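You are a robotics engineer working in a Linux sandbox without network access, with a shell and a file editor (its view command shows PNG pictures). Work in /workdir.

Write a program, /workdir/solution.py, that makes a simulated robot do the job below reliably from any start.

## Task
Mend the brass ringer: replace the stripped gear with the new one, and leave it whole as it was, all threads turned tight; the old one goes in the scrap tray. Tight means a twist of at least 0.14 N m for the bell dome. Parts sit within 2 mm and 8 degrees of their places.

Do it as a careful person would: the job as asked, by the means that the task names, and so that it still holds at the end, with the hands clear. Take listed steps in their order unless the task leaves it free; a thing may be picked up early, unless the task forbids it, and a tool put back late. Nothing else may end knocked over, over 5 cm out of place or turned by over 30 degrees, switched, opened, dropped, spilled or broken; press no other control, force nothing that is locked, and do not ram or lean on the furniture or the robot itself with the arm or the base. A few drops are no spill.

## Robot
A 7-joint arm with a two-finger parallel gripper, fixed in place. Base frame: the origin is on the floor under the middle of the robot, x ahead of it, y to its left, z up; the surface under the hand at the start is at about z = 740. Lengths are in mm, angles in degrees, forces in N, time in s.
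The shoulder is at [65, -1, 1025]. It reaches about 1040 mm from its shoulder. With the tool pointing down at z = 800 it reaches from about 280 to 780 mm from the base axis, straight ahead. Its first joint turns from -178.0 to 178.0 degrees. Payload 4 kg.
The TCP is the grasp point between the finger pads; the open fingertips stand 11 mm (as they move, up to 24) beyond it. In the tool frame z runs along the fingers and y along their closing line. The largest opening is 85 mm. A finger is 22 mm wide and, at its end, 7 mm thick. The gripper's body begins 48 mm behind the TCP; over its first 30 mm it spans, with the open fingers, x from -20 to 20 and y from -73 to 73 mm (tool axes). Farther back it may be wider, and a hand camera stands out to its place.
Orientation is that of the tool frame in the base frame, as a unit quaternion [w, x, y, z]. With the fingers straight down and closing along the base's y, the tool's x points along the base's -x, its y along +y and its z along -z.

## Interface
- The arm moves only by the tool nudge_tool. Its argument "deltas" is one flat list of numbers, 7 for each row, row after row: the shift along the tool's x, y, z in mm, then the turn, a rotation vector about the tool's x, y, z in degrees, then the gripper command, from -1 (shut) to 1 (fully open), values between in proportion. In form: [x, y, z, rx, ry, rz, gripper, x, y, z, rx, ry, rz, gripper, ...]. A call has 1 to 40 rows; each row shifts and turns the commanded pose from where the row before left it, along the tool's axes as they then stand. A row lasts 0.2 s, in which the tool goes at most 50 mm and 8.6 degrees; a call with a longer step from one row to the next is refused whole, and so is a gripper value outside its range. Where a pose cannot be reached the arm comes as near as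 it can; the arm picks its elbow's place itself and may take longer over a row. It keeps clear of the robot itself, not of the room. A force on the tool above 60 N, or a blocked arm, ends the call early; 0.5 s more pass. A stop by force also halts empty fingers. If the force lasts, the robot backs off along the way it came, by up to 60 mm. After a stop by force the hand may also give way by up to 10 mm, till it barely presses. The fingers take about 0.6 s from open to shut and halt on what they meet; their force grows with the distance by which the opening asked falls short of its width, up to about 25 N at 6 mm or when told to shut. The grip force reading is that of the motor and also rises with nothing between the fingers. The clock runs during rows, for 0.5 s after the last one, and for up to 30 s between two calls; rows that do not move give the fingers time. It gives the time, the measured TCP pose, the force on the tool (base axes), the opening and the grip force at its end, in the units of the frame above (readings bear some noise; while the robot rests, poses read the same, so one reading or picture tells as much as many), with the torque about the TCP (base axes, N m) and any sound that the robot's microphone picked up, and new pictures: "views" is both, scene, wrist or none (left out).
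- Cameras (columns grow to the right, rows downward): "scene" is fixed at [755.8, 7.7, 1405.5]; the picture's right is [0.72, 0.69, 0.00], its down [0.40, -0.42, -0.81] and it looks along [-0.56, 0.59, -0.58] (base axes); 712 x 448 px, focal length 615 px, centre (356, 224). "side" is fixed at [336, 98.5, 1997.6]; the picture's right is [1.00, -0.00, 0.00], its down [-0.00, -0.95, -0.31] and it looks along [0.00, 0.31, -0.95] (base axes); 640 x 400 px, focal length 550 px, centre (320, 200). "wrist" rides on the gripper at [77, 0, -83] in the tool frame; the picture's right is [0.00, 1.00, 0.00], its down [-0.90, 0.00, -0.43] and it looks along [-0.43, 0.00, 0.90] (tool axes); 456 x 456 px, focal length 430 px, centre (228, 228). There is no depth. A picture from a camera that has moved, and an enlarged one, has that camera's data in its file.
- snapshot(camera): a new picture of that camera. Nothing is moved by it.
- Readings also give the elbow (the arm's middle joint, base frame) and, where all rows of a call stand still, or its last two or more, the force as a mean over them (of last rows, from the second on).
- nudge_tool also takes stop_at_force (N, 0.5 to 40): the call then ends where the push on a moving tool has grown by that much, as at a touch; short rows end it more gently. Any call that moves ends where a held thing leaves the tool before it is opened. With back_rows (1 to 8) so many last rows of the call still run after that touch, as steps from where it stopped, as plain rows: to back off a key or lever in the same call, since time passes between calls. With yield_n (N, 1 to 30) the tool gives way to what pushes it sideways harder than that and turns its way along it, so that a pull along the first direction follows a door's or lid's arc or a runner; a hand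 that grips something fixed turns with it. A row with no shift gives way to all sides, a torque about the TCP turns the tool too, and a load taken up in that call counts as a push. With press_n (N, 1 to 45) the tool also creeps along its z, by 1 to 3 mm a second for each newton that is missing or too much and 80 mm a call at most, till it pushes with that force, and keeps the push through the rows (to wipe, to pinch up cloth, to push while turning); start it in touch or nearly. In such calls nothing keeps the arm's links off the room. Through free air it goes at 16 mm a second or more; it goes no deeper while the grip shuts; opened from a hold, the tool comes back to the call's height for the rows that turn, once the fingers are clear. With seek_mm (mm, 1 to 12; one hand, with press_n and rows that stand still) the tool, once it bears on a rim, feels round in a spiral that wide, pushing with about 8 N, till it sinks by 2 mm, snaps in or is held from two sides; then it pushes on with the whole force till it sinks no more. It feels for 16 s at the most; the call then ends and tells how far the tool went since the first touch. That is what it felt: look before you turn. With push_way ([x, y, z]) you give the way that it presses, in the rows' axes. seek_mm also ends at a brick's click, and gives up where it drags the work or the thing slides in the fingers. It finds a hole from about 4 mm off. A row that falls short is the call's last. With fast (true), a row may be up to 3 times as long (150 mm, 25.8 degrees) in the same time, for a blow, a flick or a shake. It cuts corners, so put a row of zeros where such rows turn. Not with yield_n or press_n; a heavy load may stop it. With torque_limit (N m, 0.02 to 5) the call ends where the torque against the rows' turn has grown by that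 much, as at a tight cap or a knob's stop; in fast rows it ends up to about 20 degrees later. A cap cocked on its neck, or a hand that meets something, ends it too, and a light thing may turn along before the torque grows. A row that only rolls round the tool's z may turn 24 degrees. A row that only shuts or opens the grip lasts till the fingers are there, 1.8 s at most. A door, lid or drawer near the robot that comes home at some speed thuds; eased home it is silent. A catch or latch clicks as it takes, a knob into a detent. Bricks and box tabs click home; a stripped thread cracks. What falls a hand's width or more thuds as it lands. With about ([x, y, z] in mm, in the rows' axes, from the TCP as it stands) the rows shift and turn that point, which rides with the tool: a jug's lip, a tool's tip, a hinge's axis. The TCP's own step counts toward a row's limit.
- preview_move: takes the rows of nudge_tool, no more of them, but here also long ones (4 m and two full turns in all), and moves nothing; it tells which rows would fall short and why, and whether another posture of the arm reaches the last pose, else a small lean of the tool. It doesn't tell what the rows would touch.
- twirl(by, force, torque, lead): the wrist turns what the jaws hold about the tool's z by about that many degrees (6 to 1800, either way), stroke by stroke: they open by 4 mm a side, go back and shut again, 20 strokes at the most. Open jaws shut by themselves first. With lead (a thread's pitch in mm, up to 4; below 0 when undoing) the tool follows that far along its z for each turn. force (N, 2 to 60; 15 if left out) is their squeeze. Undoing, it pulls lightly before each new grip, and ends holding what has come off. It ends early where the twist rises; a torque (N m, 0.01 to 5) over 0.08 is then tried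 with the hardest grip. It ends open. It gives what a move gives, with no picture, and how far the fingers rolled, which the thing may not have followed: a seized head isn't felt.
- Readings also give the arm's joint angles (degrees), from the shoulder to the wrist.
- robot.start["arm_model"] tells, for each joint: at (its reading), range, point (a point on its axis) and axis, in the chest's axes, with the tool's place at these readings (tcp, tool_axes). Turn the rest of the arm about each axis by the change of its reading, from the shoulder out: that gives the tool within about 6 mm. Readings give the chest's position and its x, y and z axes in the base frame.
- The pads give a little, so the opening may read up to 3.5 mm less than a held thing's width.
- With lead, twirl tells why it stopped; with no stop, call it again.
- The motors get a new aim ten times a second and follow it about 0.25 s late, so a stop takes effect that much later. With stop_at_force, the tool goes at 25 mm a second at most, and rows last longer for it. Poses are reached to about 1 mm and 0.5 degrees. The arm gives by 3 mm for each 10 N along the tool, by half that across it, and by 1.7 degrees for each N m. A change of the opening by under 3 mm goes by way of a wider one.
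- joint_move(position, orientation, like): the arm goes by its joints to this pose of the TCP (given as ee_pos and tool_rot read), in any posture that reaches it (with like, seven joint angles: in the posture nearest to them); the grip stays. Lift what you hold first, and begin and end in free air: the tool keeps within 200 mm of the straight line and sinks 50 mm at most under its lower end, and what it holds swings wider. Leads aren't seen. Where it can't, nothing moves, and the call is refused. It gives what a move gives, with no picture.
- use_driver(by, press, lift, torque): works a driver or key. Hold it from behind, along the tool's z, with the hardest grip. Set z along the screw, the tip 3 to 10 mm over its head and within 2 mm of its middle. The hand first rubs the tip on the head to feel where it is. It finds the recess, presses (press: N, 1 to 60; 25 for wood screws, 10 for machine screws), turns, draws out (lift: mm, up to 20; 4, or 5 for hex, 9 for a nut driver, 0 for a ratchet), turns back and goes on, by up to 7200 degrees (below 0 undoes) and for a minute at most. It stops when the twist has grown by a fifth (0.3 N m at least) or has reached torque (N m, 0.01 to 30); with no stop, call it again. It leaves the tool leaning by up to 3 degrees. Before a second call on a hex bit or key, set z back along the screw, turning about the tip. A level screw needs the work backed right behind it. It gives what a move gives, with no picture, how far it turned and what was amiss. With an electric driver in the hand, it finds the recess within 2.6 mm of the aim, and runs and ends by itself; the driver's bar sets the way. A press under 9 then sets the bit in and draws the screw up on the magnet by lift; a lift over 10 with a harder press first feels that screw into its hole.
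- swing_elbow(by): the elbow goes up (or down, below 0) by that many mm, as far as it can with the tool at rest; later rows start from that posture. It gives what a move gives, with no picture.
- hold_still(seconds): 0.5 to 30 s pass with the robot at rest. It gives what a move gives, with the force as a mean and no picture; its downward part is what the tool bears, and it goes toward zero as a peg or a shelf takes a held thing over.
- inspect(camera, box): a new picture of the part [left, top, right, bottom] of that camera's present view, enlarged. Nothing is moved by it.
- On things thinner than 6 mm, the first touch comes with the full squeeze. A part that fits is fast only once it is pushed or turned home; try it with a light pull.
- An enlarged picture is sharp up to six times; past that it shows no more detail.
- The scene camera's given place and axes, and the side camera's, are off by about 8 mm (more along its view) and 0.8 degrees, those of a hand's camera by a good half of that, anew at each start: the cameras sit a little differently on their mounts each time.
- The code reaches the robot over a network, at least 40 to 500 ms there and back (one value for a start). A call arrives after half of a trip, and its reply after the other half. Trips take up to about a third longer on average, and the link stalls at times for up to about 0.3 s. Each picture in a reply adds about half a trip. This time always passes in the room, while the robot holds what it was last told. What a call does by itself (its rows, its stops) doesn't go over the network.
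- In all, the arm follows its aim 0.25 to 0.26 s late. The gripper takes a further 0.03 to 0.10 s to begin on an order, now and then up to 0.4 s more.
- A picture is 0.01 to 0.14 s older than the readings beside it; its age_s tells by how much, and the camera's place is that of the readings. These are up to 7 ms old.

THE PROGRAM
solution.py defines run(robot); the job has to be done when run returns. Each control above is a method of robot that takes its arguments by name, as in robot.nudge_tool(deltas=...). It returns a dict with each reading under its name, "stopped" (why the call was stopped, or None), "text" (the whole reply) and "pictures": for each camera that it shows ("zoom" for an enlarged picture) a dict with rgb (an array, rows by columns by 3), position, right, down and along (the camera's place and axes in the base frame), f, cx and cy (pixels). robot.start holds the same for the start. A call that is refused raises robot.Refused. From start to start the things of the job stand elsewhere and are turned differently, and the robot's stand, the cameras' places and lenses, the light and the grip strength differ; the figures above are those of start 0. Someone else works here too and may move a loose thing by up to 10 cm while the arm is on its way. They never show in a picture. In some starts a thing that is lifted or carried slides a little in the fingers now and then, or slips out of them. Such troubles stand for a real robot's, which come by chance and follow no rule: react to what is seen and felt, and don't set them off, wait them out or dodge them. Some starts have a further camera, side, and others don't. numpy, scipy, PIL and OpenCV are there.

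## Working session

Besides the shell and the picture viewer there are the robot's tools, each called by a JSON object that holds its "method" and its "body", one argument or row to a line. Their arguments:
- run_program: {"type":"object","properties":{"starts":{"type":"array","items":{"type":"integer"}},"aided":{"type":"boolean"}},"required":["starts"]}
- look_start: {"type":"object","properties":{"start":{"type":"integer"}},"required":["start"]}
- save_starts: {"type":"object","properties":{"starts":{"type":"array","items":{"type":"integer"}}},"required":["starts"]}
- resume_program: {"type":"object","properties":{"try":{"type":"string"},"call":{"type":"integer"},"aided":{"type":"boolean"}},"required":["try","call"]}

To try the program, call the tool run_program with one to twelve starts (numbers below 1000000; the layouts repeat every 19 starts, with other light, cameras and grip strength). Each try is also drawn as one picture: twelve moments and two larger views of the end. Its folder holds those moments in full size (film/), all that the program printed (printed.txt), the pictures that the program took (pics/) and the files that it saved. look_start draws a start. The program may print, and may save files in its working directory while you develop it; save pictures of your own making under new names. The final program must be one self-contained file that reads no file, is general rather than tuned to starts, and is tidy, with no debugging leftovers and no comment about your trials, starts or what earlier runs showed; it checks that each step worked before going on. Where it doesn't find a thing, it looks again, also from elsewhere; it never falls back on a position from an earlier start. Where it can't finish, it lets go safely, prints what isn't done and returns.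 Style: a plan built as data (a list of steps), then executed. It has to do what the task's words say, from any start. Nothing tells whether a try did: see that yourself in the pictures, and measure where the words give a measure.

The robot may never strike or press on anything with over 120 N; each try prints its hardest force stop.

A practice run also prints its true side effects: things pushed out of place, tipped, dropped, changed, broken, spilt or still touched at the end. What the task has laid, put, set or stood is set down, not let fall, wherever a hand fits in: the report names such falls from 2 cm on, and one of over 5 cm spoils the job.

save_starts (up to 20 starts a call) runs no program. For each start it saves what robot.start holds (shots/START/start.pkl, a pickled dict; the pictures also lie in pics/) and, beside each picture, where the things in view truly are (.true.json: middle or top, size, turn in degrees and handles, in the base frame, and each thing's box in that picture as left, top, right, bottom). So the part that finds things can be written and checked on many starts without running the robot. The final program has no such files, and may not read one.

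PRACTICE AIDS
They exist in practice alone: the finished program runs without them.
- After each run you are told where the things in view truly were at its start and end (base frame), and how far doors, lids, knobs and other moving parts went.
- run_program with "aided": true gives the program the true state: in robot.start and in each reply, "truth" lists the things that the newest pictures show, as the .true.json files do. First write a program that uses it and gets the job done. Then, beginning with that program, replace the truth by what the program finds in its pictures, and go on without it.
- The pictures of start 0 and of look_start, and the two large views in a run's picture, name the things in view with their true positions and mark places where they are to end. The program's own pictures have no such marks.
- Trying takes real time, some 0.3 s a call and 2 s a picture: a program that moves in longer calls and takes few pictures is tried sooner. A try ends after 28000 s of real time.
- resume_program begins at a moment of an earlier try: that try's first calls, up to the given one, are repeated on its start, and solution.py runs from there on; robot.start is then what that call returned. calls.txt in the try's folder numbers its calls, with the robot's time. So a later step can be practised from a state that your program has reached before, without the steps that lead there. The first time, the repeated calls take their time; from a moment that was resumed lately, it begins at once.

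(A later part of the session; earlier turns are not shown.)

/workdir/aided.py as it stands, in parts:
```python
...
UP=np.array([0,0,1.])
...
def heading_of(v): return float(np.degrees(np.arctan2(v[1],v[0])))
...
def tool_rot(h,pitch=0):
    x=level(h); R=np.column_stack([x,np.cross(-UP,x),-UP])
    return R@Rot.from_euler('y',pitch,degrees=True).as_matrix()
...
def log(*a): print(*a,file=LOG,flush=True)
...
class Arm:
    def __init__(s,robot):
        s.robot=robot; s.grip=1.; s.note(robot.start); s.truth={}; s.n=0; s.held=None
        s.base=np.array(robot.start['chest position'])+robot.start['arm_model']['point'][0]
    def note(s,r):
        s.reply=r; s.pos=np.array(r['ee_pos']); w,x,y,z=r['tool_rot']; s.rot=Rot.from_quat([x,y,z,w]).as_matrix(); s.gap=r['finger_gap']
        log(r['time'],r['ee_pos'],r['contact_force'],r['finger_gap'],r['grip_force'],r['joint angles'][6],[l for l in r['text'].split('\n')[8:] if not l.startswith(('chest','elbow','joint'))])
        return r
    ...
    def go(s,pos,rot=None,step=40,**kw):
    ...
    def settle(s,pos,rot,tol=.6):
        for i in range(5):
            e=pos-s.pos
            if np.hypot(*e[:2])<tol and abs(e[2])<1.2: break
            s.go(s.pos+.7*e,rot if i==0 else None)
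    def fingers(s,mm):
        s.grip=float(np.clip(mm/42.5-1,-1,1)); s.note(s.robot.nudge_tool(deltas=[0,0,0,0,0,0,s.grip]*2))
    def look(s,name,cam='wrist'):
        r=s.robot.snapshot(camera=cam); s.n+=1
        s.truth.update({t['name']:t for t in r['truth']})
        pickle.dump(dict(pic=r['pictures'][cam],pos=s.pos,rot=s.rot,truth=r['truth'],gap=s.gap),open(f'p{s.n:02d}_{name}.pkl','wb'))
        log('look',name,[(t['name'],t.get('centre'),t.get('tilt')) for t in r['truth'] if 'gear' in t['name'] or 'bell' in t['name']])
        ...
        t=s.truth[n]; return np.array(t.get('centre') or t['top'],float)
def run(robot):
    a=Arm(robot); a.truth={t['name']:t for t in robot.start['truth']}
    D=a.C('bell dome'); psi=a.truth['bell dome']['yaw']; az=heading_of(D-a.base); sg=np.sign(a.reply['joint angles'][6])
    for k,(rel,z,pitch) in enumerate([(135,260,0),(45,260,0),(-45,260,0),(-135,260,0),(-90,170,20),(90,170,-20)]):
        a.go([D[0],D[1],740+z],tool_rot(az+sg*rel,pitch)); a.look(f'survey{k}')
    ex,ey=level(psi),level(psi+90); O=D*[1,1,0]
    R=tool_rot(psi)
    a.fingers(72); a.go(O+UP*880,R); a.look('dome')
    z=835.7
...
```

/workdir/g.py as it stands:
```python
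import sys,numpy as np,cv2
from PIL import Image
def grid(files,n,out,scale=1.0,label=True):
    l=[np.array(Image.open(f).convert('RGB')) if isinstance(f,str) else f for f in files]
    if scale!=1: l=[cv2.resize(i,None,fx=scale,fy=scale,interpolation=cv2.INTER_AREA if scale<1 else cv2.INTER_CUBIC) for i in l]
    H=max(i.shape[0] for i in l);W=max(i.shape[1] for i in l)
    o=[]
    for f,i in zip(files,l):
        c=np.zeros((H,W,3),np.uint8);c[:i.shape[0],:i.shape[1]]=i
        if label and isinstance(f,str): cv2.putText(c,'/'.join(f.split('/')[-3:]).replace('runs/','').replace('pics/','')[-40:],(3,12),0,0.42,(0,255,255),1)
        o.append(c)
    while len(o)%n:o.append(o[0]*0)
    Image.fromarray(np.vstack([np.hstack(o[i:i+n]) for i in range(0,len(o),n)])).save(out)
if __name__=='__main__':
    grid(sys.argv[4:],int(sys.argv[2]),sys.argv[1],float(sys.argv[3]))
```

{"method": "run_program", "body": {
  "starts": [0,1,4,5,7,17],
  "aided": true
}}

```text
start 0: the program ran to its end; ended at 666 s after 178 calls; force stops 0; side effects: none; picture: runs/018_start0/film.png
truly, at the start (base frame, mm): new gear middle [302.0, 490.0, 746.0], turned 43.0 degrees; bell dome middle [280.0, 568.0, 826.0], turned 0.0 degrees; scrap tray top [485.0, 533.0, 744.0], turned 0.0 degrees; leaflet middle [293.0, 744.0, 873.0], turned -1.0 degrees
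truly, at the end (base frame, mm): new gear middle [296.0, 567.0, 812.0], turned 116.0 degrees; bell dome middle [280.0, 568.0, 826.0], turned 73.0 degrees; stripped gear middle [485.0, 533.0, 750.0], turned 0.0 degrees; scrap tray top [485.0, 533.0, 744.0], turned 0.0 degrees; leaflet middle [293.0, 744.0, 873.0], turned -1.0 degrees; scrap tray middle [485.0, 533.0, 754.0], turned 0.0 degrees; swarf magnet middle [645.0, 503.0, 751.0], turned 0.0 degrees; brush wheel middle [684.0, 588.0, 765.0], turned 0.0 degrees
LOST bell dome at [281.9 566.3 894.7] -> [280.0, 568.0, 829.0] 0 ringer [280. 568. 826.] None
moved near bell striker [151. 457. 747.] [ 89. 467. 747.]
the twist at the wrist rose to the torque asked for

start 1: the program ran to its end; ended at 483 s after 103 calls; force stops 0; side effects: none; picture: runs/018_start1/film.png
truly, at the start (base frame, mm): new gear middle [297.0, 423.0, 747.0], turned 2.0 degrees; bell dome middle [330.0, 468.0, 826.0], turned 0.0 degrees; scrap tray top [475.0, 483.0, 744.0], turned -6.0 degrees
truly, at the end (base frame, mm): new gear middle [298.0, 423.0, 747.0], turned 4.0 degrees; bell striker middle [202.0, 357.0, 747.0], turned 0.0 degrees; bell dome middle [201.0, 438.0, 752.0], turned 81.0 degrees; scrap tray top [475.0, 483.0, 744.0], turned -6.0 degrees; leaflet middle [330.0, 644.0, 873.0], turned 0.0 degrees; scrap tray middle [475.0, 483.0, 754.0], turned -6.0 degrees; swarf magnet middle [695.0, 403.0, 751.0], turned 0.0 degrees
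LOST bell dome at [333.2 470.9 895.1] -> [330.0, 468.0, 829.0] 0 ringer [330. 468. 826.] None
missed new gear 0.0
GIVE UP {'name': 'new gear', 'centre': [298.0, 423.0, 747.0], 'size': [17.0, 16.0, 12.0], 'yaw': 4.0, 'tilt': 22, 'foot_top_z': [737.0, 757.0]}

start 4: the program ran to its end; ended at 911 s after 171 calls; force stops 0; side effects: none; picture: runs/018_start4/film.png
truly, at the start (base frame, mm): new gear middle [249.0, -321.0, 746.0], turned 150.0 degrees; bell dome middle [368.0, -330.0, 826.0], turned -90.0 degrees; scrap tray top [351.0, -475.0, 744.0], turned -40.0 degrees; leaflet middle [543.0, -338.0, 873.0], turned -90.0 degrees
truly, at the end (base frame, mm): new gear middle [368.0, -346.0, 812.0], turned 161.0 degrees; bell dome middle [368.0, -330.0, 826.0], turned -10.0 degrees; stripped gear middle [352.0, -477.0, 750.0], turned -90.0 degrees; scrap tray top [351.0, -475.0, 744.0], turned -40.0 degrees; leaflet middle [543.0, -338.0, 873.0], turned -90.0 degrees; scrap tray middle [351.0, -475.0, 754.0], turned -40.0 degrees; swarf magnet middle [303.0, -695.0, 751.0], turned -90.0 degrees; brush wheel middle [388.0, -733.0, 765.0], turned -90.0 degrees
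retry new gear
retry new gear
the twist at the wrist rose to the torque asked for

start 5: the program ran to its end; ended at 769 s after 162 calls; force stops 0; side effects: none; picture: runs/018_start5/film.png
truly, at the start (base frame, mm): new gear middle [238.0, 457.0, 746.0], turned -73.0 degrees; bell dome middle [330.0, 418.0, 826.0], turned 0.0 degrees; scrap tray top [463.0, 335.0, 744.0], turned -42.0 degrees; scrap tray middle [463.0, 335.0, 754.0], turned -42.0 degrees; leaflet middle [369.0, 593.0, 873.0], turned 2.0 degrees; swarf magnet middle [695.0, 353.0, 751.0], turned 0.0 degrees; brush wheel middle [734.0, 438.0, 765.0], turned 0.0 degrees
truly, at the end (base frame, mm): new gear middle [346.0, 418.0, 812.0], turned -73.0 degrees; bell dome middle [330.0, 418.0, 826.0], turned 81.0 degrees; stripped gear middle [463.0, 336.0, 750.0], turned 0.0 degrees; scrap tray top [463.0, 335.0, 744.0], turned -42.0 degrees; leaflet middle [369.0, 593.0, 873.0], turned 2.0 degrees; scrap tray middle [463.0, 335.0, 754.0], turned -42.0 degrees; swarf magnet middle [695.0, 353.0, 751.0], turned 0.0 degrees; brush wheel middle [734.0, 438.0, 765.0], turned 0.0 degrees
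LOST bell dome at [329.4 418.7 894.1] -> [330.0, 418.0, 829.0] 0 ringer [330. 418. 826.] None
the twist at the wrist rose to the torque asked for

start 7: the program ran to its end; ended at 458 s after 145 calls; force stops 0; side effects: none; picture: runs/018_start7/film.png
truly, at the start (base frame, mm): new gear middle [517.0, 52.0, 746.0], turned 122.0 degrees; bell dome middle [529.0, 133.0, 826.0], turned -45.0 degrees; scrap tray top [618.0, -24.0, 744.0], turned 11.0 degrees
truly, at the end (base frame, mm): new gear middle [540.0, 122.0, 812.0], turned 175.0 degrees; bell dome middle [529.0, 133.0, 826.0], turned 137.0 degrees; stripped gear middle [619.0, -25.0, 750.0], turned -44.0 degrees; scrap tray top [618.0, -24.0, 744.0], turned 11.0 degrees; leaflet middle [640.0, 275.0, 873.0], turned -45.0 degrees; scrap tray middle [618.0, -24.0, 754.0], turned 11.0 degrees; swarf magnet middle [741.0, -171.0, 751.0], turned -45.0 degrees; brush wheel middle [828.0, -138.0, 765.0], turned -45.0 degrees
the twist at the wrist rose to the torque asked for

start 17: the program ran to its end; ended at 636 s after 163 calls; force stops 0; side effects: none; picture: runs/018_start17/film.png
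truly, at the start (base frame, mm): new gear middle [363.0, -618.0, 746.0], turned 179.0 degrees; bell dome middle [522.0, -423.0, 826.0], turned -135.0 degrees; scrap tray top [382.0, -451.0, 744.0], turned -79.0 degrees; scrap tray middle [382.0, -451.0, 754.0], turned -79.0 degrees; leaflet middle [649.0, -538.0, 873.0], turned -138.0 degrees
truly, at the end (base frame, mm): new gear middle [511.0, -434.0, 812.0], turned -180.0 degrees; bell dome middle [522.0, -423.0, 826.0], turned -43.0 degrees; stripped gear middle [382.0, -452.0, 750.0], turned -135.0 degrees; scrap tray top [382.0, -451.0, 744.0], turned -79.0 degrees; leaflet middle [649.0, -538.0, 873.0], turned -138.0 degrees; scrap tray middle [382.0, -451.0, 754.0], turned -79.0 degrees; swarf magnet middle [218.0, -635.0, 751.0], turned -135.0 degrees
LOST bell dome at [ 522.7 -422.1  894.6] -> [522.0, -423.0, 829.0] 0 ringer [ 522. -423.  826.] None
the twist at the wrist rose to the torque asked for
```

```bash
cd /workdir && for s in 0 1 4 5 7 17; do echo == $s; grep -n -e strokes runs/018_start$s/log.txt | cut -c1-230 | sed 's/mean force[^]]*]//' ; done; grep -h -A12 "look fit_gear" runs/018_start4/log.txt | cut -c1-200; grep -h -e depth -e '^off' runs/018_start*/log.txt | cut -c1-28 | tr '\n' ';'
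```

```text
== 0
18:79.7 [279.8, 567.5, 835.8] [-0.2, 0.1, 0.1] 70.2 0.1 149.7 ['fingers rolled: -600.0', 'strokes: 5']
20:148.0 [281.3, 566.5, 839.7] [-0.2, -0.1, 0.2] 70.2 0.0 40.3 ['fingers rolled: -600.0', 'strokes: 5']
22:196.0 [279.9, 567.8, 840.6] [-0.4, -0.3, 0.8] 70.2 0.0 54.2 ['fingers rolled: -337.0', 'strokes: 5', 'stopped: it turns too hard, or the strokes slip, at about 0.76 N m']
24:262.6 [279.7, 567.9, 842.4] [0.9, -0.4, 0.2] 70.1 0.1 58.5 ['fingers rolled: -369.0', 'strokes: 8']
26:343.3 [280.2, 565.6, 864.3] [0.2, -0.7, -0.1] 0.1 20.6 -113.7 ['fingers rolled: -393.0', 'strokes: 8', 'stopped: the grip shut on nothing']
179:575.7 [280.3, 567.8, 838.6] [-0.2, 0.4, -0.7] 69.6 0.1 -119.8 ['fingers rolled: 600.0', 'strokes: 5']
181:633.5 [280.3, 567.6, 837.4] [0.0, -0.2, -0.8] 69.2 0.0 -14.9 ['fingers rolled: 600.0', 'strokes: 5']
183:663.9 [280.5, 567.9, 835.9] [0.3, -0.3, 0.3] 68.8 0.0 -19.3 ['fingers rolled: 234.0', 'strokes: 4', 'stopped: the twist at the wrist rose to the torque asked for']
== 1
18:74.6 [330.2, 468.1, 837.3] [0.7, 0.4, 0.3] 70.4 0.0 145.4 ['fingers rolled: -600.0', 'strokes: 4']
20:143.5 [330.3, 468.0, 839.6] [-0.5, 0.0, 0.6] 70.2 0.0 44.4 ['fingers rolled: -600.0', 'strokes: 5']
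22:215.2 [330.4, 467.9, 842.6] [0.4, 0.4, 0.2] 69.5 0.0 -55.0 ['fingers rolled: -600.0', 'strokes: 7']
24:267.9 [329.2, 465.6, 844.4] [0.2, -0.5, 0.0] 68.9 0.0 146.0 ['fingers rolled: -600.0', 'strokes: 5']
26:343.2 [330.0, 470.5, 851.1] [-0.5, 0.4, -0.6] 69.7 0.1 41.6 ['fingers rolled: -600.0', 'strokes: 6']
28:391.9 [333.7, 470.8, 865.6] [0.6, 0.6, 0.5] 0.0 16.1 162.0 ['fingers rolled: -501.0', 'strokes: 5', 'stopped: the grip shut on nothing']
== 4
18:76.9 [368.1, -329.9, 838.5] [-0.1, -0.5, 0.1] 70.3 0.1 160.8 ['fingers rolled: -600.0', 'strokes: 4']
20:145.1 [368.1, -330.0, 838.5] [0.2, 0.0, 0.0] 70.1 0.1 65.1 ['fingers rolled: -600.0', 'strokes: 5']
22:200.6 [367.9, -330.0, 841.5] [0.5, -0.3, 0.0] 69.8 0.0 36.9 ['fingers rolled: -327.0', 'strokes: 6', 'stopped: it turns too hard, or the strokes slip, at about 1.04 N m']
24:276.0 [368.3, -329.9, 842.6] [-0.2, -0.2, -0.5] 69.2 0.0 -1.4 ['fingers rolled: -310.0', 'strokes: 8']
26:352.4 [368.2, -330.0, 843.3] [0.2, -0.5, 0.2] 69.6 0.0 85.1 ['fingers rolled: -468.0', 'strokes: 9']
28:412.4 [369.9, -328.2, 842.5] [-0.2, 0.2, 0.3] 69.8 0.1 -46.8 ['fingers rolled: -208.0', 'strokes: 7', 'stopped: it turns too hard, or the strokes slip, at about 1.09 N m']
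30:491.4 [367.9, -330.1, 844.0] [-0.2, 0.1, 0.0] 69.4 0.1 87.7 ['fingers rolled: -531.0', 'strokes: 9']
32:563.8 [368.3, -330.1, 844.2] [0.3, 0.4, 0.1] 68.8 0.1 -44.5 ['fingers rolled: -298.0', 'strokes: 8']
174:828.2 [368.3, -330.0, 839.9] [0.1, 0.3, -1.0] 69.3 0.1 -75.8 ['fingers rolled: 600.0', 'strokes: 5']
176:877.0 [368.4, -330.3, 837.1] [0.0, -0.4, -0.2] 69.5 0.2 -125.1 ['fingers rolled: 600.0', 'strokes: 5']
178:907.9 [368.5, -330.5, 834.9] [-0.5, 0.0, -0.6] 68.8 0.0 -124.3 ['fingers rolled: 192.0', 'strokes: 3', 'stopped: the twist at the wrist rose to the torque asked for']
== 5
18:74.4 [330.3, 418.2, 837.7] [0.0, -0.3, 0.8] 70.0 0.1 149.7 ['fingers rolled: -600.0', 'strokes: 4']
20:143.0 [330.4, 417.7, 839.5] [-0.3, -0.1, 0.0] 70.2 0.1 46.6 ['fingers rolled: -600.0', 'strokes: 5']
22:223.0 [330.3, 418.1, 843.8] [0.3, 0.0, -0.6] 69.6 0.1 26.0 ['fingers rolled: -517.0', 'strokes: 9', 'stopped: it turns too hard, or the strokes slip, at about 1.04 N m']
24:297.0 [330.4, 418.0, 843.4] [0.4, 0.7, -0.9] 69.6 0.0 -5.8 ['fingers rolled: -365.0', 'strokes: 9', 'stopped: it turns too hard, or the strokes slip, at about 1.06 N m']
26:368.7 [329.9, 418.2, 844.6] [-0.2, 0.0, 1.2] 70.0 0.1 -43.7 ['fingers rolled: -283.0', 'strokes: 8', 'stopped: it turns too hard, or the strokes slip, at about 1.02 N m']
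28:455.4 [328.8, 419.4, 864.4] [-1.0, 0.2, 0.5] 0.2 30.0 2.5 ['fingers rolled: -478.0', 'strokes: 9', 'stopped: the grip shut on nothing']
163:681.5 [330.2, 418.4, 839.9] [0.1, -0.2, 0.1] 69.0 0.1 -102.7 ['fingers rolled: 600.0', 'strokes: 5']
165:729.7 [330.7, 418.2, 836.6] [-0.2, -0.2, -0.6] 69.4 0.0 -153.0 ['fingers rolled: 600.0', 'strokes: 5']
167:766.3 [330.9, 417.6, 836.6] [0.4, -0.5, 0.3] 69.3 0.0 -50.0 ['fingers rolled: 223.0', 'strokes: 4', 'stopped: the twist at the wrist rose to the torque asked for']
== 7
18:71.1 [529.1, 132.8, 837.0] [-0.5, 0.1, -0.1] 70.0 0.1 141.4 ['fingers rolled: -600.0', 'strokes: 4']
20:139.4 [529.0, 132.4, 839.1] [0.1, -0.2, -0.3] 70.1 0.0 46.1 ['fingers rolled: -600.0', 'strokes: 5']
22:165.6 [529.0, 133.2, 844.2] [0.4, 0.7, -0.5] 55.8 40.3 171.0 ['fingers rolled: -330.0', 'strokes: 3', 'stopped: it has come off its thread and is still held']
146:372.5 [529.0, 132.9, 838.3] [0.1, 0.6, 0.0] 70.2 0.1 -101.3 ['fingers rolled: 600.0', 'strokes: 5']
148:419.1 [529.1, 132.8, 836.6] [0.8, -0.6, 0.1] 70.2 0.1 -149.8 ['fingers rolled: 600.0', 'strokes: 4']
150:455.5 [529.1, 132.6, 836.3] [0.2, 0.1, 0.0] 70.2 0.0 -48.2 ['fingers rolled: 223.0', 'strokes: 4', 'stopped: the twist at the wrist rose to the torque asked for']
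== 17
18:69.1 [521.7, -423.2, 837.5] [0.7, -0.7, -0.4] 70.0 0.1 132.3 ['fingers rolled: -600.0', 'strokes: 4']
20:138.1 [521.6, -422.8, 838.7] [0.5, 0.0, 0.1] 69.9 0.1 27.9 ['fingers rolled: -600.0', 'strokes: 5']
22:209.7 [521.3, -423.1, 840.4] [-0.6, 0.2, -0.4] 70.1 0.1 -79.6 ['fingers rolled: -600.0', 'strokes: 7']
24:264.6 [521.8, -423.3, 844.5] [-0.1, -0.4, -0.8] 69.6 0.2 130.1 ['fingers rolled: -600.0', 'strokes: 5']
26:334.1 [522.6, -422.8, 864.3] [-0.3, -0.3, 0.4] 0.0 21.3 8.2 ['fingers rolled: -465.0', 'strokes: 5', 'stopped: the grip shut on nothing']
164:549.7 [521.5, -423.0, 837.4] [0.0, 1.2, -0.3] 70.2 0.0 -133.6 ['fingers rolled: 600.0', 'strokes: 5']
166:605.8 [522.1, -423.0, 838.6] [0.2, 0.1, -0.6] 70.2 0.1 -26.9 ['fingers rolled: 600.0', 'strokes: 5']
168:634.0 [522.0, -422.5, 835.7] [-1.0, 0.8, 0.1] 69.7 0.1 -27.7 ['fingers rolled: 215.0', 'strokes: 4', 'stopped: the twist at the wrist rose to the torque asked for']
look fit_gear [('new gear', [366.0, -342.0, 855.0], 3), ('bell striker', [259.0, -198.0, 747.0], 0), ('bell dome', [338.0, -200.0, 752.0], 0), ('stripped gear', [352.0, -477.0, 750.0], 0)]
off [ 0.5 -1.2 23.3] {'name': 'new gear', 'centre': [366.0, -342.0, 855.0], 'size': [17.0, 16.0, 12.0], 'yaw': 150.0, 'tilt': 3, 'foot_top_z': [848.0, 861.0]}
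670.7 [369.9, -347.3, 848.6] [0.0, -0.2, -0.2] 16.3 41.3 -28.8 []
671.8 [369.0, -348.6, 849.6] [0.2, 0.2, 0.4] 16.3 41.1 -28.5 []
672.9 [368.2, -347.7, 849.3] [-0.2, -0.5, -0.5] 16.3 41.2 -28.5 []
674.1 [367.5, -347.3, 849.4] [-0.1, 0.0, -0.2] 16.3 41.2 -28.4 []
675.2 [368.4, -348.0, 850.7] [-0.6, -0.2, 0.2] 16.3 40.6 -28.5 []
676.3 [368.9, -346.9, 849.3] [-0.6, -0.2, 0.1] 16.3 41.3 -28.6 []
679.2 [369.1, -346.7, 845.7] [0.4, 0.6, -0.8] 16.3 40.9 -28.5 ["stopped in row 10: the force on the tool changed by as much as was asked; the commanded pose now lies on the row's line, as far along as
depth 10.400000000000091
680.7 [369.9, -347.3, 851.8] [0.2, -0.7, -0.1] 16.3 40.7 -28.7 []
682.0 [369.2, -346.9, 848.9] [-1.1, 0.1, 0.9] 16.3 40.8 -28.4 []
683.3 [369.3, -348.1, 848.6] [0.5, 0.2, -0.5] 16.3 40.8 -28.7 []
off [ 0.3 -0.4 26.8] {'name';depth -0.5;off [ 0.1  0.7 20.4] {'name';depth 0.0;off [ 0.9  0.2 11.4] {'name';depth -0.7999999999999545;off [-0.3 -0.4 24.6] {'name';depth 0.0;off [ 0.6  0.3 21.7] {'name';depth 0.0;off [ 0.8  0.7 10.9] {'name';depth -0.1999999999999318;off [ 0.5 -1.2 23.3] {'name';depth 10.400000000000091;depth 11.0;depth 0.8000000000000682;off [-0.1  0.6 21.4] {'name';depth 0.20000000000004547;off [-0.4 -0.8 11. ] {'name';depth 0.0;off [ 1.   0.8 24.8] {'name';depth 0.7000000000000455;off [ 0.3 -0.3 20. ] {'name';depth -0.10000000000002274;off [ 0.5 -0.7 11.9] {'name';depth -0.1999999999999318;off [ 0.   0.1 26.8] {'name';depth -0.599999999999909;off [-0.7 -0.2 19.6] {'name';depth 0.2999999999999545;off [ 0.6 -0.5 11.3] {'name';depth -0.5;
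```

```bash
cd /workdir && grep twirl runs/018_start5/calls.txt | head -3; python3 - <<'EOF'
s=open('aided.py').read()
head=s[:s.index('def run(robot)')].replace("s.base=np.array(robot.start['chest position'])+robot.start['arm_model']['point'][0]","s.base=np.array([60.,0,900])")
open('head.py','w').write(head)
EOF
cat > body.py <<'EOF'
def run(robot):
    a=Arm(robot); O=np.array([330,418,0.]); az=heading_of(O-a.base)
    a.fingers(68); z=835.7+2.7
    R=tool_rot(az-150); a.go(O+UP*z,R); a.settle(O+UP*z,R); a.fingers(0); print(a.pos,a.gap)
    for i in range(11):
        r=a.note(robot.nudge_tool(deltas=[0,0,-.8*10/360,0,0,-10,-1]*3,torque_limit=0.5,yield_n=3))
        print(i,r['time'],r['ee_pos'],r['contact_force'],r['ft_torque'][2],r['finger_gap'],r['joint angles'][6],(r['stopped'] or '')[:60])
    r=a.note(robot.nudge_tool(deltas=[0,0,-.7,0,0,0,-1]*10,stop_at_force=6,yield_n=2))
    print('pull',r['ee_pos'],r['contact_force'],r['ft_torque'][2],r['finger_gap'],(r['stopped'] or '')[:60])
    a.look('x'); print(a.truth['bell dome'])
EOF
cat head.py body.py > solution.py
```

```text
17 74.4 s twirl
19 143.0 s twirl
21 223.0 s twirl
```

{"method": "resume_program", "body": {
  "try": "018_start5",
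  "call": 19,
  "aided": true
}}

```text
start 5: the program ran to its end; ended at 173 s after 18 calls; force stops 0; side effects: rb dome is still touched; picture: runs/019_start5/film.png
truly, at the start (base frame, mm): new gear middle [238.0, 457.0, 746.0], turned -73.0 degrees; bell dome middle [330.0, 418.0, 826.0], turned 0.0 degrees; scrap tray top [463.0, 335.0, 744.0], turned -42.0 degrees; scrap tray middle [463.0, 335.0, 754.0], turned -42.0 degrees; leaflet middle [369.0, 593.0, 873.0], turned 2.0 degrees; swarf magnet middle [695.0, 353.0, 751.0], turned 0.0 degrees; brush wheel middle [734.0, 438.0, 765.0], turned 0.0 degrees
truly, at the end (base frame, mm): new gear middle [238.0, 457.0, 746.0], turned -73.0 degrees; bell dome middle [330.0, 417.0, 835.0], turned 89.0 degrees; scrap tray top [463.0, 335.0, 744.0], turned -42.0 degrees; leaflet middle [369.0, 593.0, 873.0], turned 2.0 degrees; scrap tray middle [463.0, 335.0, 754.0], turned -42.0 degrees; swarf magnet middle [695.0, 353.0, 751.0], turned 0.0 degrees; brush wheel middle [734.0, 438.0, 765.0], turned 0.0 degrees; wiper pad middle [760.0, 343.0, 754.0], turned 0.0 degrees
[330.1 418.5 839.2] 55.7
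0 155.4 [329.8, 418.4, 839.3] [-0.4, 0.3, 3.8] -0.02 55.7 -104.1 
1 156.9 [329.5, 418.2, 839.4] [-1.4, -2.5, 1.0] -0.03 55.7 -79.6 
2 158.4 [329.3, 417.8, 839.4] [-2.9, -3.7, 3.6] -0.03 55.7 -55.3 
3 159.9 [329.4, 417.5, 839.5] [-1.1, -2.9, 0.7] -0.03 55.7 -30.5 
4 161.4 [329.8, 417.3, 839.5] [-1.4, -2.8, -0.1] -0.02 55.7 -6.1 
5 162.9 [330.1, 417.2, 839.5] [-0.8, -2.8, -0.2] -0.01 55.7 18.4 
6 164.3 [330.6, 417.3, 839.7] [0.8, -2.2, 2.8] 0.02 55.7 42.5 
7 165.8 [330.8, 417.5, 839.8] [2.1, -2.2, 1.7] 0.01 55.7 67.1 
8 167.3 [330.4, 418.1, 839.8] [0.5, -0.6, 2.6] -0.02 55.7 91.8 
9 168.8 [330.3, 418.3, 839.9] [-0.5, -0.9, 2.4] -0.02 55.7 117.2 
10 170.3 [330.5, 418.0, 839.9] [0.3, 0.2, 2.9] -0.01 55.7 142.8 
pull [330.4, 417.9, 845.9] [-0.2, 0.1, -0.3] -0.01 55.7 
{'name': 'bell dome', 'centre': [330.0, 417.0, 835.0], 'size': [56.0, 56.0, 23.0], 'yaw': 89.0, 'tilt': 0, 'foot_top_z': [823.0, 847.0]}
```

```bash
cd /workdir && python3 -c "
from g import *
import pickle,glob
l=[]
for s in (1,17):
  for f in sorted(glob.glob(f'runs/018_start{s}/p0*survey*.pkl')):
    l.append(pickle.load(open(f,'rb'))['pic']['rgb'])
grid(l,6,'v/a.png',0.7)"
```

```text
(no output)
```

View /workdir/v/a.png

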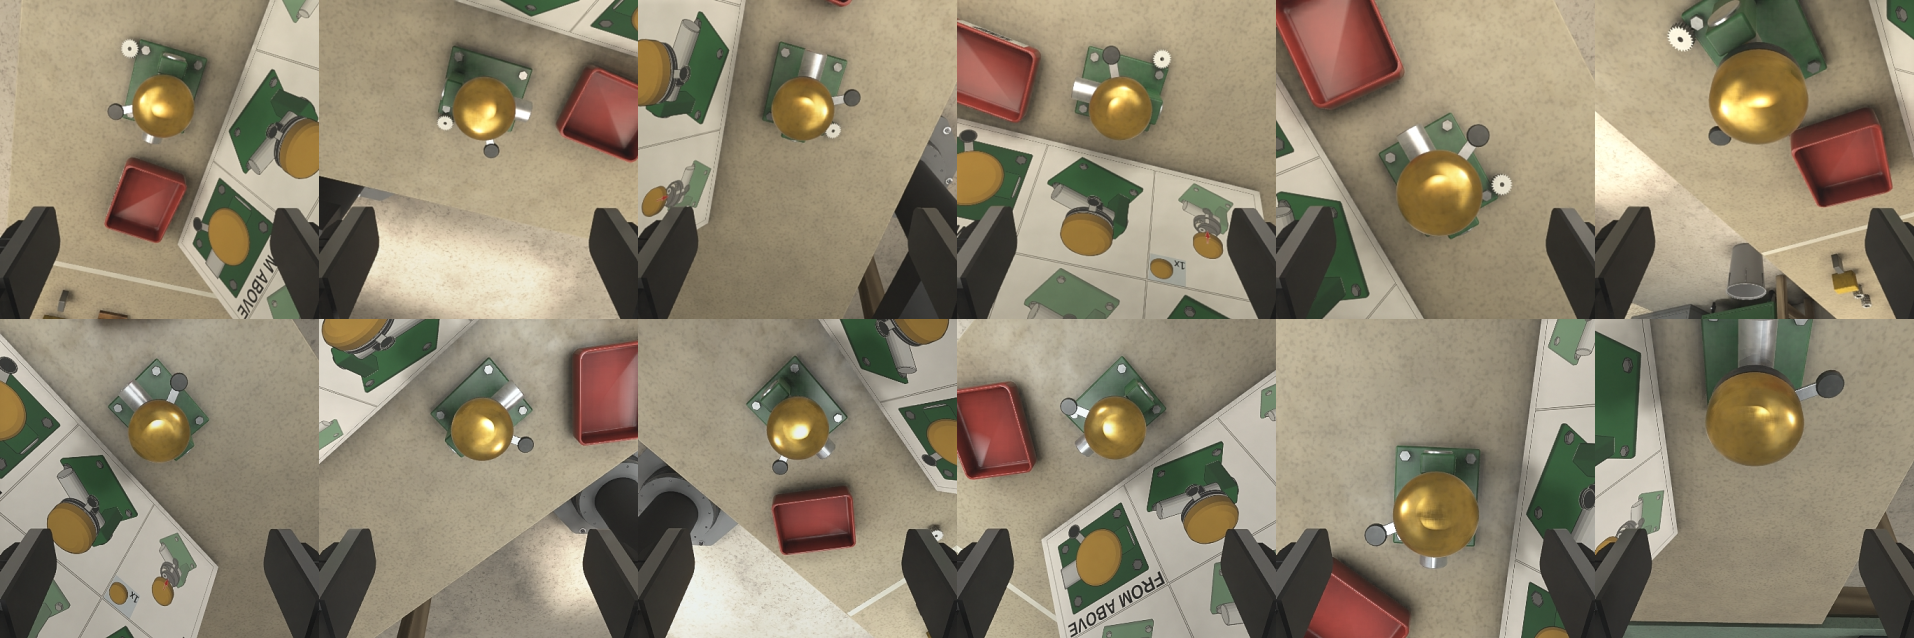

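```bash
cd /workdir && cat > cal.py <<'EOF'
import numpy as np, cv2, pickle, glob, itertools, time
from scipy.optimize import least_squares
from scipy.spatial.transform import Rotation as Rot
class View:
    def __init__(s,pic,mount=np.zeros(6)):
        s.rgb=pic['rgb']; s.f=pic['f']; s.centre=np.array([pic['cx'],pic['cy']])-HALF
        s.given=(np.array(pic['position'],float),Rot.from_matrix(np.column_stack([pic['right'],pic['down'],pic['along']])).as_matrix())
        s.remount(mount)
    def remount(s,m):
        p,A=s.given; s.pos=p+A@m[:3]; s.axes=A@Rot.from_rotvec(m[3:6],degrees=True).as_matrix(); return s
    def project(s,P):
        v=(P-s.pos)@s.axes; return s.centre+s.f*v[...,:2]/np.maximum(v[...,2:],1e-3)
    def on_level(s,px,z):
        px=np.asarray(px,float); d=np.concatenate([(px-s.centre)/s.f,np.ones(px.shape[:-1]+(1,))],-1)@s.axes.T
        return s.pos+d*((z-s.pos[2])/d[...,2:])
    def sample(s,P,img=None):
        m=s.project(P).astype(np.float32)
        return cv2.remap(s.rgb if img is None else img,m[...,0],m[...,1],cv2.INTER_LINEAR)
HALF=0.5
def grid_at(c,z,half,res,psi=0):
    t=np.arange(-half,half+1e-6,res); x,y=np.meshgrid(t,t); a=np.radians(psi)
    return np.stack([c[0]+x*np.cos(a)-y*np.sin(a),c[1]+x*np.sin(a)+y*np.cos(a),np.full_like(x,z)],-1)
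def calibrate(views,c,z0,verbose=False):
    x=np.zeros(7); res=0.8; T=16
    for reach in (14,4,3):
        G=grid_at(c,z0+x[6],190,res); maps=[]
        for v in views:
            v.remount(x); g=np.log(v.sample(G).astype(np.float32).mean(-1)+4)
            seen=v.sample(G,np.ones(v.rgb.shape[:2],np.float32))>.99
            b=cv2.GaussianBlur(g,(0,0),1.0)-cv2.GaussianBlur(g,(0,0),4)
            ok=cv2.erode((seen&(abs(b)<.09)).astype(np.uint8),np.ones((2*T+5,2*T+5),np.uint8))
            maps.append((np.clip(b,-.09,.09),ok))
        pairs=[]; S=int(reach/res)+1; N=G.shape[0]
        for i,j in itertools.combinations(range(len(views)),2):
            A,B=[],[]
            for r in range(T+S,N-T-S,20):
                for q in range(T+S,N-T-S,20):
                    if not(maps[i][1][r,q] and maps[j][1][r,q]): continue
                    sc=cv2.matchTemplate(maps[j][0][r-T-S:r+T+S+1,q-T-S:q+T+S+1],maps[i][0][r-T:r+T+1,q-T:q+T+1],cv2.TM_CCOEFF_NORMED)
                    _,top,_,(u,w)=cv2.minMaxLoc(sc)
                    if top<.55 or not(0<u<2*S and 0<w<2*S): continue
                    pk=lambda a,b,c:.5*(a-c)/(a-2*b+c-1e-9)
                    A.append(G[r,q]); B.append(G[r,q]+res*np.array([u-S+pk(*sc[w,u-1:u+2]),w-S+pk(*sc[w-1:w+2,u]),0]))
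            if A: pairs.append((i,j,views[i].project(np.array(A)),views[j].project(np.array(B))))
        def f(x):
            for v in views: v.remount(x)
            return np.concatenate([(views[i].on_level(a,z0+x[6])-views[j].on_level(b,z0+x[6]))[:,:2].ravel() for i,j,a,b in pairs]+[x/[30,30,30,5,5,5,100]])
        sol=least_squares(f,x,loss='soft_l1' if reach>10 else 'cauchy',f_scale=.3); x=sol.x
        if verbose: print(reach,len(sol.fun)//2,np.round(x,2),np.median(abs(sol.fun)).round(3),[len(p[2]) for p in pairs])
    f(x); return x
if __name__=='__main__':
  np.set_printoptions(suppress=True,linewidth=200)
  for s in (0,1,4,5,7,17):
    ds=[pickle.load(open(f,'rb')) for f in sorted(glob.glob(f'runs/018_start{s}/p0*survey*.pkl'))]
    D=[t for t in ds[0]['truth'] if t['name']=='bell dome'][0]['centre']
    vs=[View(d['pic']) for d in ds]; t=time.time()
    x=calibrate(vs,D,740,True)
    print(s,'cam in tool',np.round(ds[0]['rot'].T@(vs[0].pos-ds[0]['pos']),1),'given',np.round(ds[0]['rot'].T@(vs[0].given[0]-ds[0]['pos']),1),round(time.time()-t,1))
EOF
python3 cal.py
```

```text
14 786 [ 1.96 -3.13 -5.03 -0.18  0.11 -0.21  0.68] 0.102 [75, 40, 28, 62, 47, 91, 66, 81, 50, 68, 64, 11, 61, 13, 26]
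4 868 [ 2.   -3.13 -5.09 -0.18  0.1  -0.2   0.65] 0.093 [84, 40, 34, 69, 51, 100, 77, 91, 60, 70, 63, 15, 55, 19, 37]
3 876 [ 1.97 -3.12 -5.07 -0.17  0.11 -0.2   0.65] 0.091 [85, 39, 33, 69, 51, 104, 78, 95, 60, 68, 62, 17, 54, 19, 39]
0 cam in tool [ 81.    1.6 -86.7] given [ 76.   -0.4 -83.5] 0.8
14 717 [-0.93  3.33 -2.34  0.28 -0.48 -0.17  0.64] 0.085 [89, 36, 9, 49, 61, 109, 46, 66, 61, 54, 58, 19, 29, 2, 26]
4 718 [-0.9   3.33 -2.42  0.28 -0.49 -0.16  0.58] 0.074 [80, 39, 9, 47, 64, 107, 51, 61, 61, 55, 59, 20, 32, 5, 25]
3 723 [-0.92  3.34 -2.39  0.29 -0.49 -0.16  0.56] 0.073 [79, 41, 10, 48, 63, 110, 51, 65, 60, 56, 59, 20, 31, 2, 25]
1 cam in tool [ 75.3   0.2 -87.1] given [ 77.3   1.1 -83.5] 0.7
14 142 [ 7.    7.48  5.41 -0.35  0.07  0.03  0.53] 0.062 [2, 2, 32, 1, 33, 1, 51, 17]
4 527 [ 7.13  7.16  5.36 -0.38  0.06  0.01  0.31] 0.064 [42, 48, 8, 35, 31, 93, 22, 42, 33, 59, 46, 26, 16, 23]
3 522 [ 7.09  7.14  5.39 -0.38  0.07  0.    0.3 ] 0.066 [42, 41, 6, 32, 32, 94, 24, 44, 33, 59, 48, 25, 16, 23]
4 cam in tool [ 70.4   7.  -81.1] given [ 79.1  -0.1 -82.9] 0.6
14 699 [-1.64 -3.42  2.28 -0.26 -0.41 -0.3   0.25] 0.091 [53, 24, 34, 52, 53, 87, 60, 63, 50, 42, 44, 18, 45, 28, 43]
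4 691 [-1.68 -3.38  2.33 -0.25 -0.41 -0.31  0.31] 0.082 [48, 33, 25, 52, 56, 95, 60, 58, 43, 43, 45, 21, 41, 25, 43]
3 696 [-1.66 -3.4   2.3  -0.25 -0.41 -0.31  0.25] 0.083 [54, 32, 29, 52, 55, 96, 61, 59, 43, 42, 41, 20, 40, 28, 41]
5 cam in tool [ 80.   -1.2 -80.2] given [ 77.9   0.4 -83.7] 0.7
14 762 [ 0.42 -0.78  1.1  -0.18  0.03 -0.02  0.47] 0.162 [63, 71, 32, 65, 42, 92, 36, 62, 59, 67, 74, 28, 36, 2, 30]
4 743 [ 0.42 -0.94  1.04 -0.2   0.04 -0.03  0.39] 0.136 [58, 70, 28, 62, 42, 90, 35, 58, 60, 68, 76, 28, 36, 1, 28]
3 775 [ 0.4  -0.89  1.08 -0.19  0.04 -0.03  0.44] 0.137 [64, 66, 29, 64, 44, 97, 39, 64, 65, 68, 76, 28, 37, 1, 30]
7 cam in tool [ 76.9   0.4 -82.1] given [ 76.6  -0.  -83.4] 0.7
14 707 [-1.22  2.56 -2.38  0.39  0.13 -0.    0.93] 0.101 [98, 59, 31, 68, 67, 59, 24, 54, 66, 38, 52, 27, 27, 6, 28]
4 724 [-1.23  2.57 -2.37  0.39  0.13  0.    0.93] 0.093 [101, 59, 31, 65, 68, 60, 22, 57, 70, 43, 55, 23, 33, 7, 27]
3 745 [-1.23  2.57 -2.29  0.4   0.13  0.01  0.94] 0.094 [100, 60, 32, 67, 69, 62, 25, 58, 70, 45, 57, 26, 33, 8, 30]
17 cam in tool [ 75.   -0.8 -85.8] given [ 76.3   0.5 -82.7] 0.7
```

```bash
cd /workdir && cat > m.py <<'EOF'
from cal import *
from g import grid
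np.set_printoptions(suppress=True,linewidth=200,precision=2)
M0=np.array([1.97,-3.12,-5.07,-0.17,0.11,-0.2])
def V(f): return View(pickle.load(open(f,'rb'))['pic'],M0)
def ortho(v,c,z,half,res,step):
    G=grid_at(c,z,half,res); im=np.ascontiguousarray(v.sample(G)[::-1])
    n=im.shape[0]
    for t in np.arange(-(half//step)*step,half+.1,step):
        k=int(round((t+half)/res)); col=(0,255,255) if t==0 else (0,120,255)
        im[k:k+1,::4]=col; im[::4,k:k+1]=col
    return im
EOF
python3 - <<'EOF'
from m import *
for s in (0,4):
  print(np.array([d['rot'].T@(d['pic']['position']-d['pos']) for d in [pickle.load(open(f,'rb')) for f in sorted(glob.glob(f'runs/018_start{s}/p*.pkl'))][:8]]).T)
l=[ortho(V(f),[280,568],825.5,25,.11,5) for f in ['runs/006_start0/x_f1w0.pkl','runs/006_start0/x_f1w1.pkl','runs/006_start0/x_f1w2.pkl','runs/007_start0/x_g0.pkl']]
l+=[ortho(V(f),[296,568],818.3,10,.044,2) for f in ['runs/007_start0/x_g50.pkl','runs/007_start0/x_g51.pkl','runs/007_start0/x_g52.pkl']]
l+=[ortho(V('runs/009_start0/x_h5.pkl'),[302,490],752.3,10,.044,2)]
grid(l,4,'v/a.png')
EOF
```

```text
[[  75.96   76.21   77.38   77.81   77.98   75.86   77.87  732.16]
 [  -0.38    0.82    0.45   -1.04   -0.3    -0.07    0.26  -79.49]
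 [ -83.47  -82.99  -83.48  -83.68  -83.75  -83.32  -83.15 -474.08]]
[[ 79.13  77.78  77.18  78.25  77.58  78.64  78.08  77.67]
 [ -0.09   0.91  -0.08  -0.72  -1.11   0.79   1.02   1.6 ]
 [-82.89 -83.34 -83.19 -83.28 -83.33 -83.3  -83.21 -83.7 ]]
```

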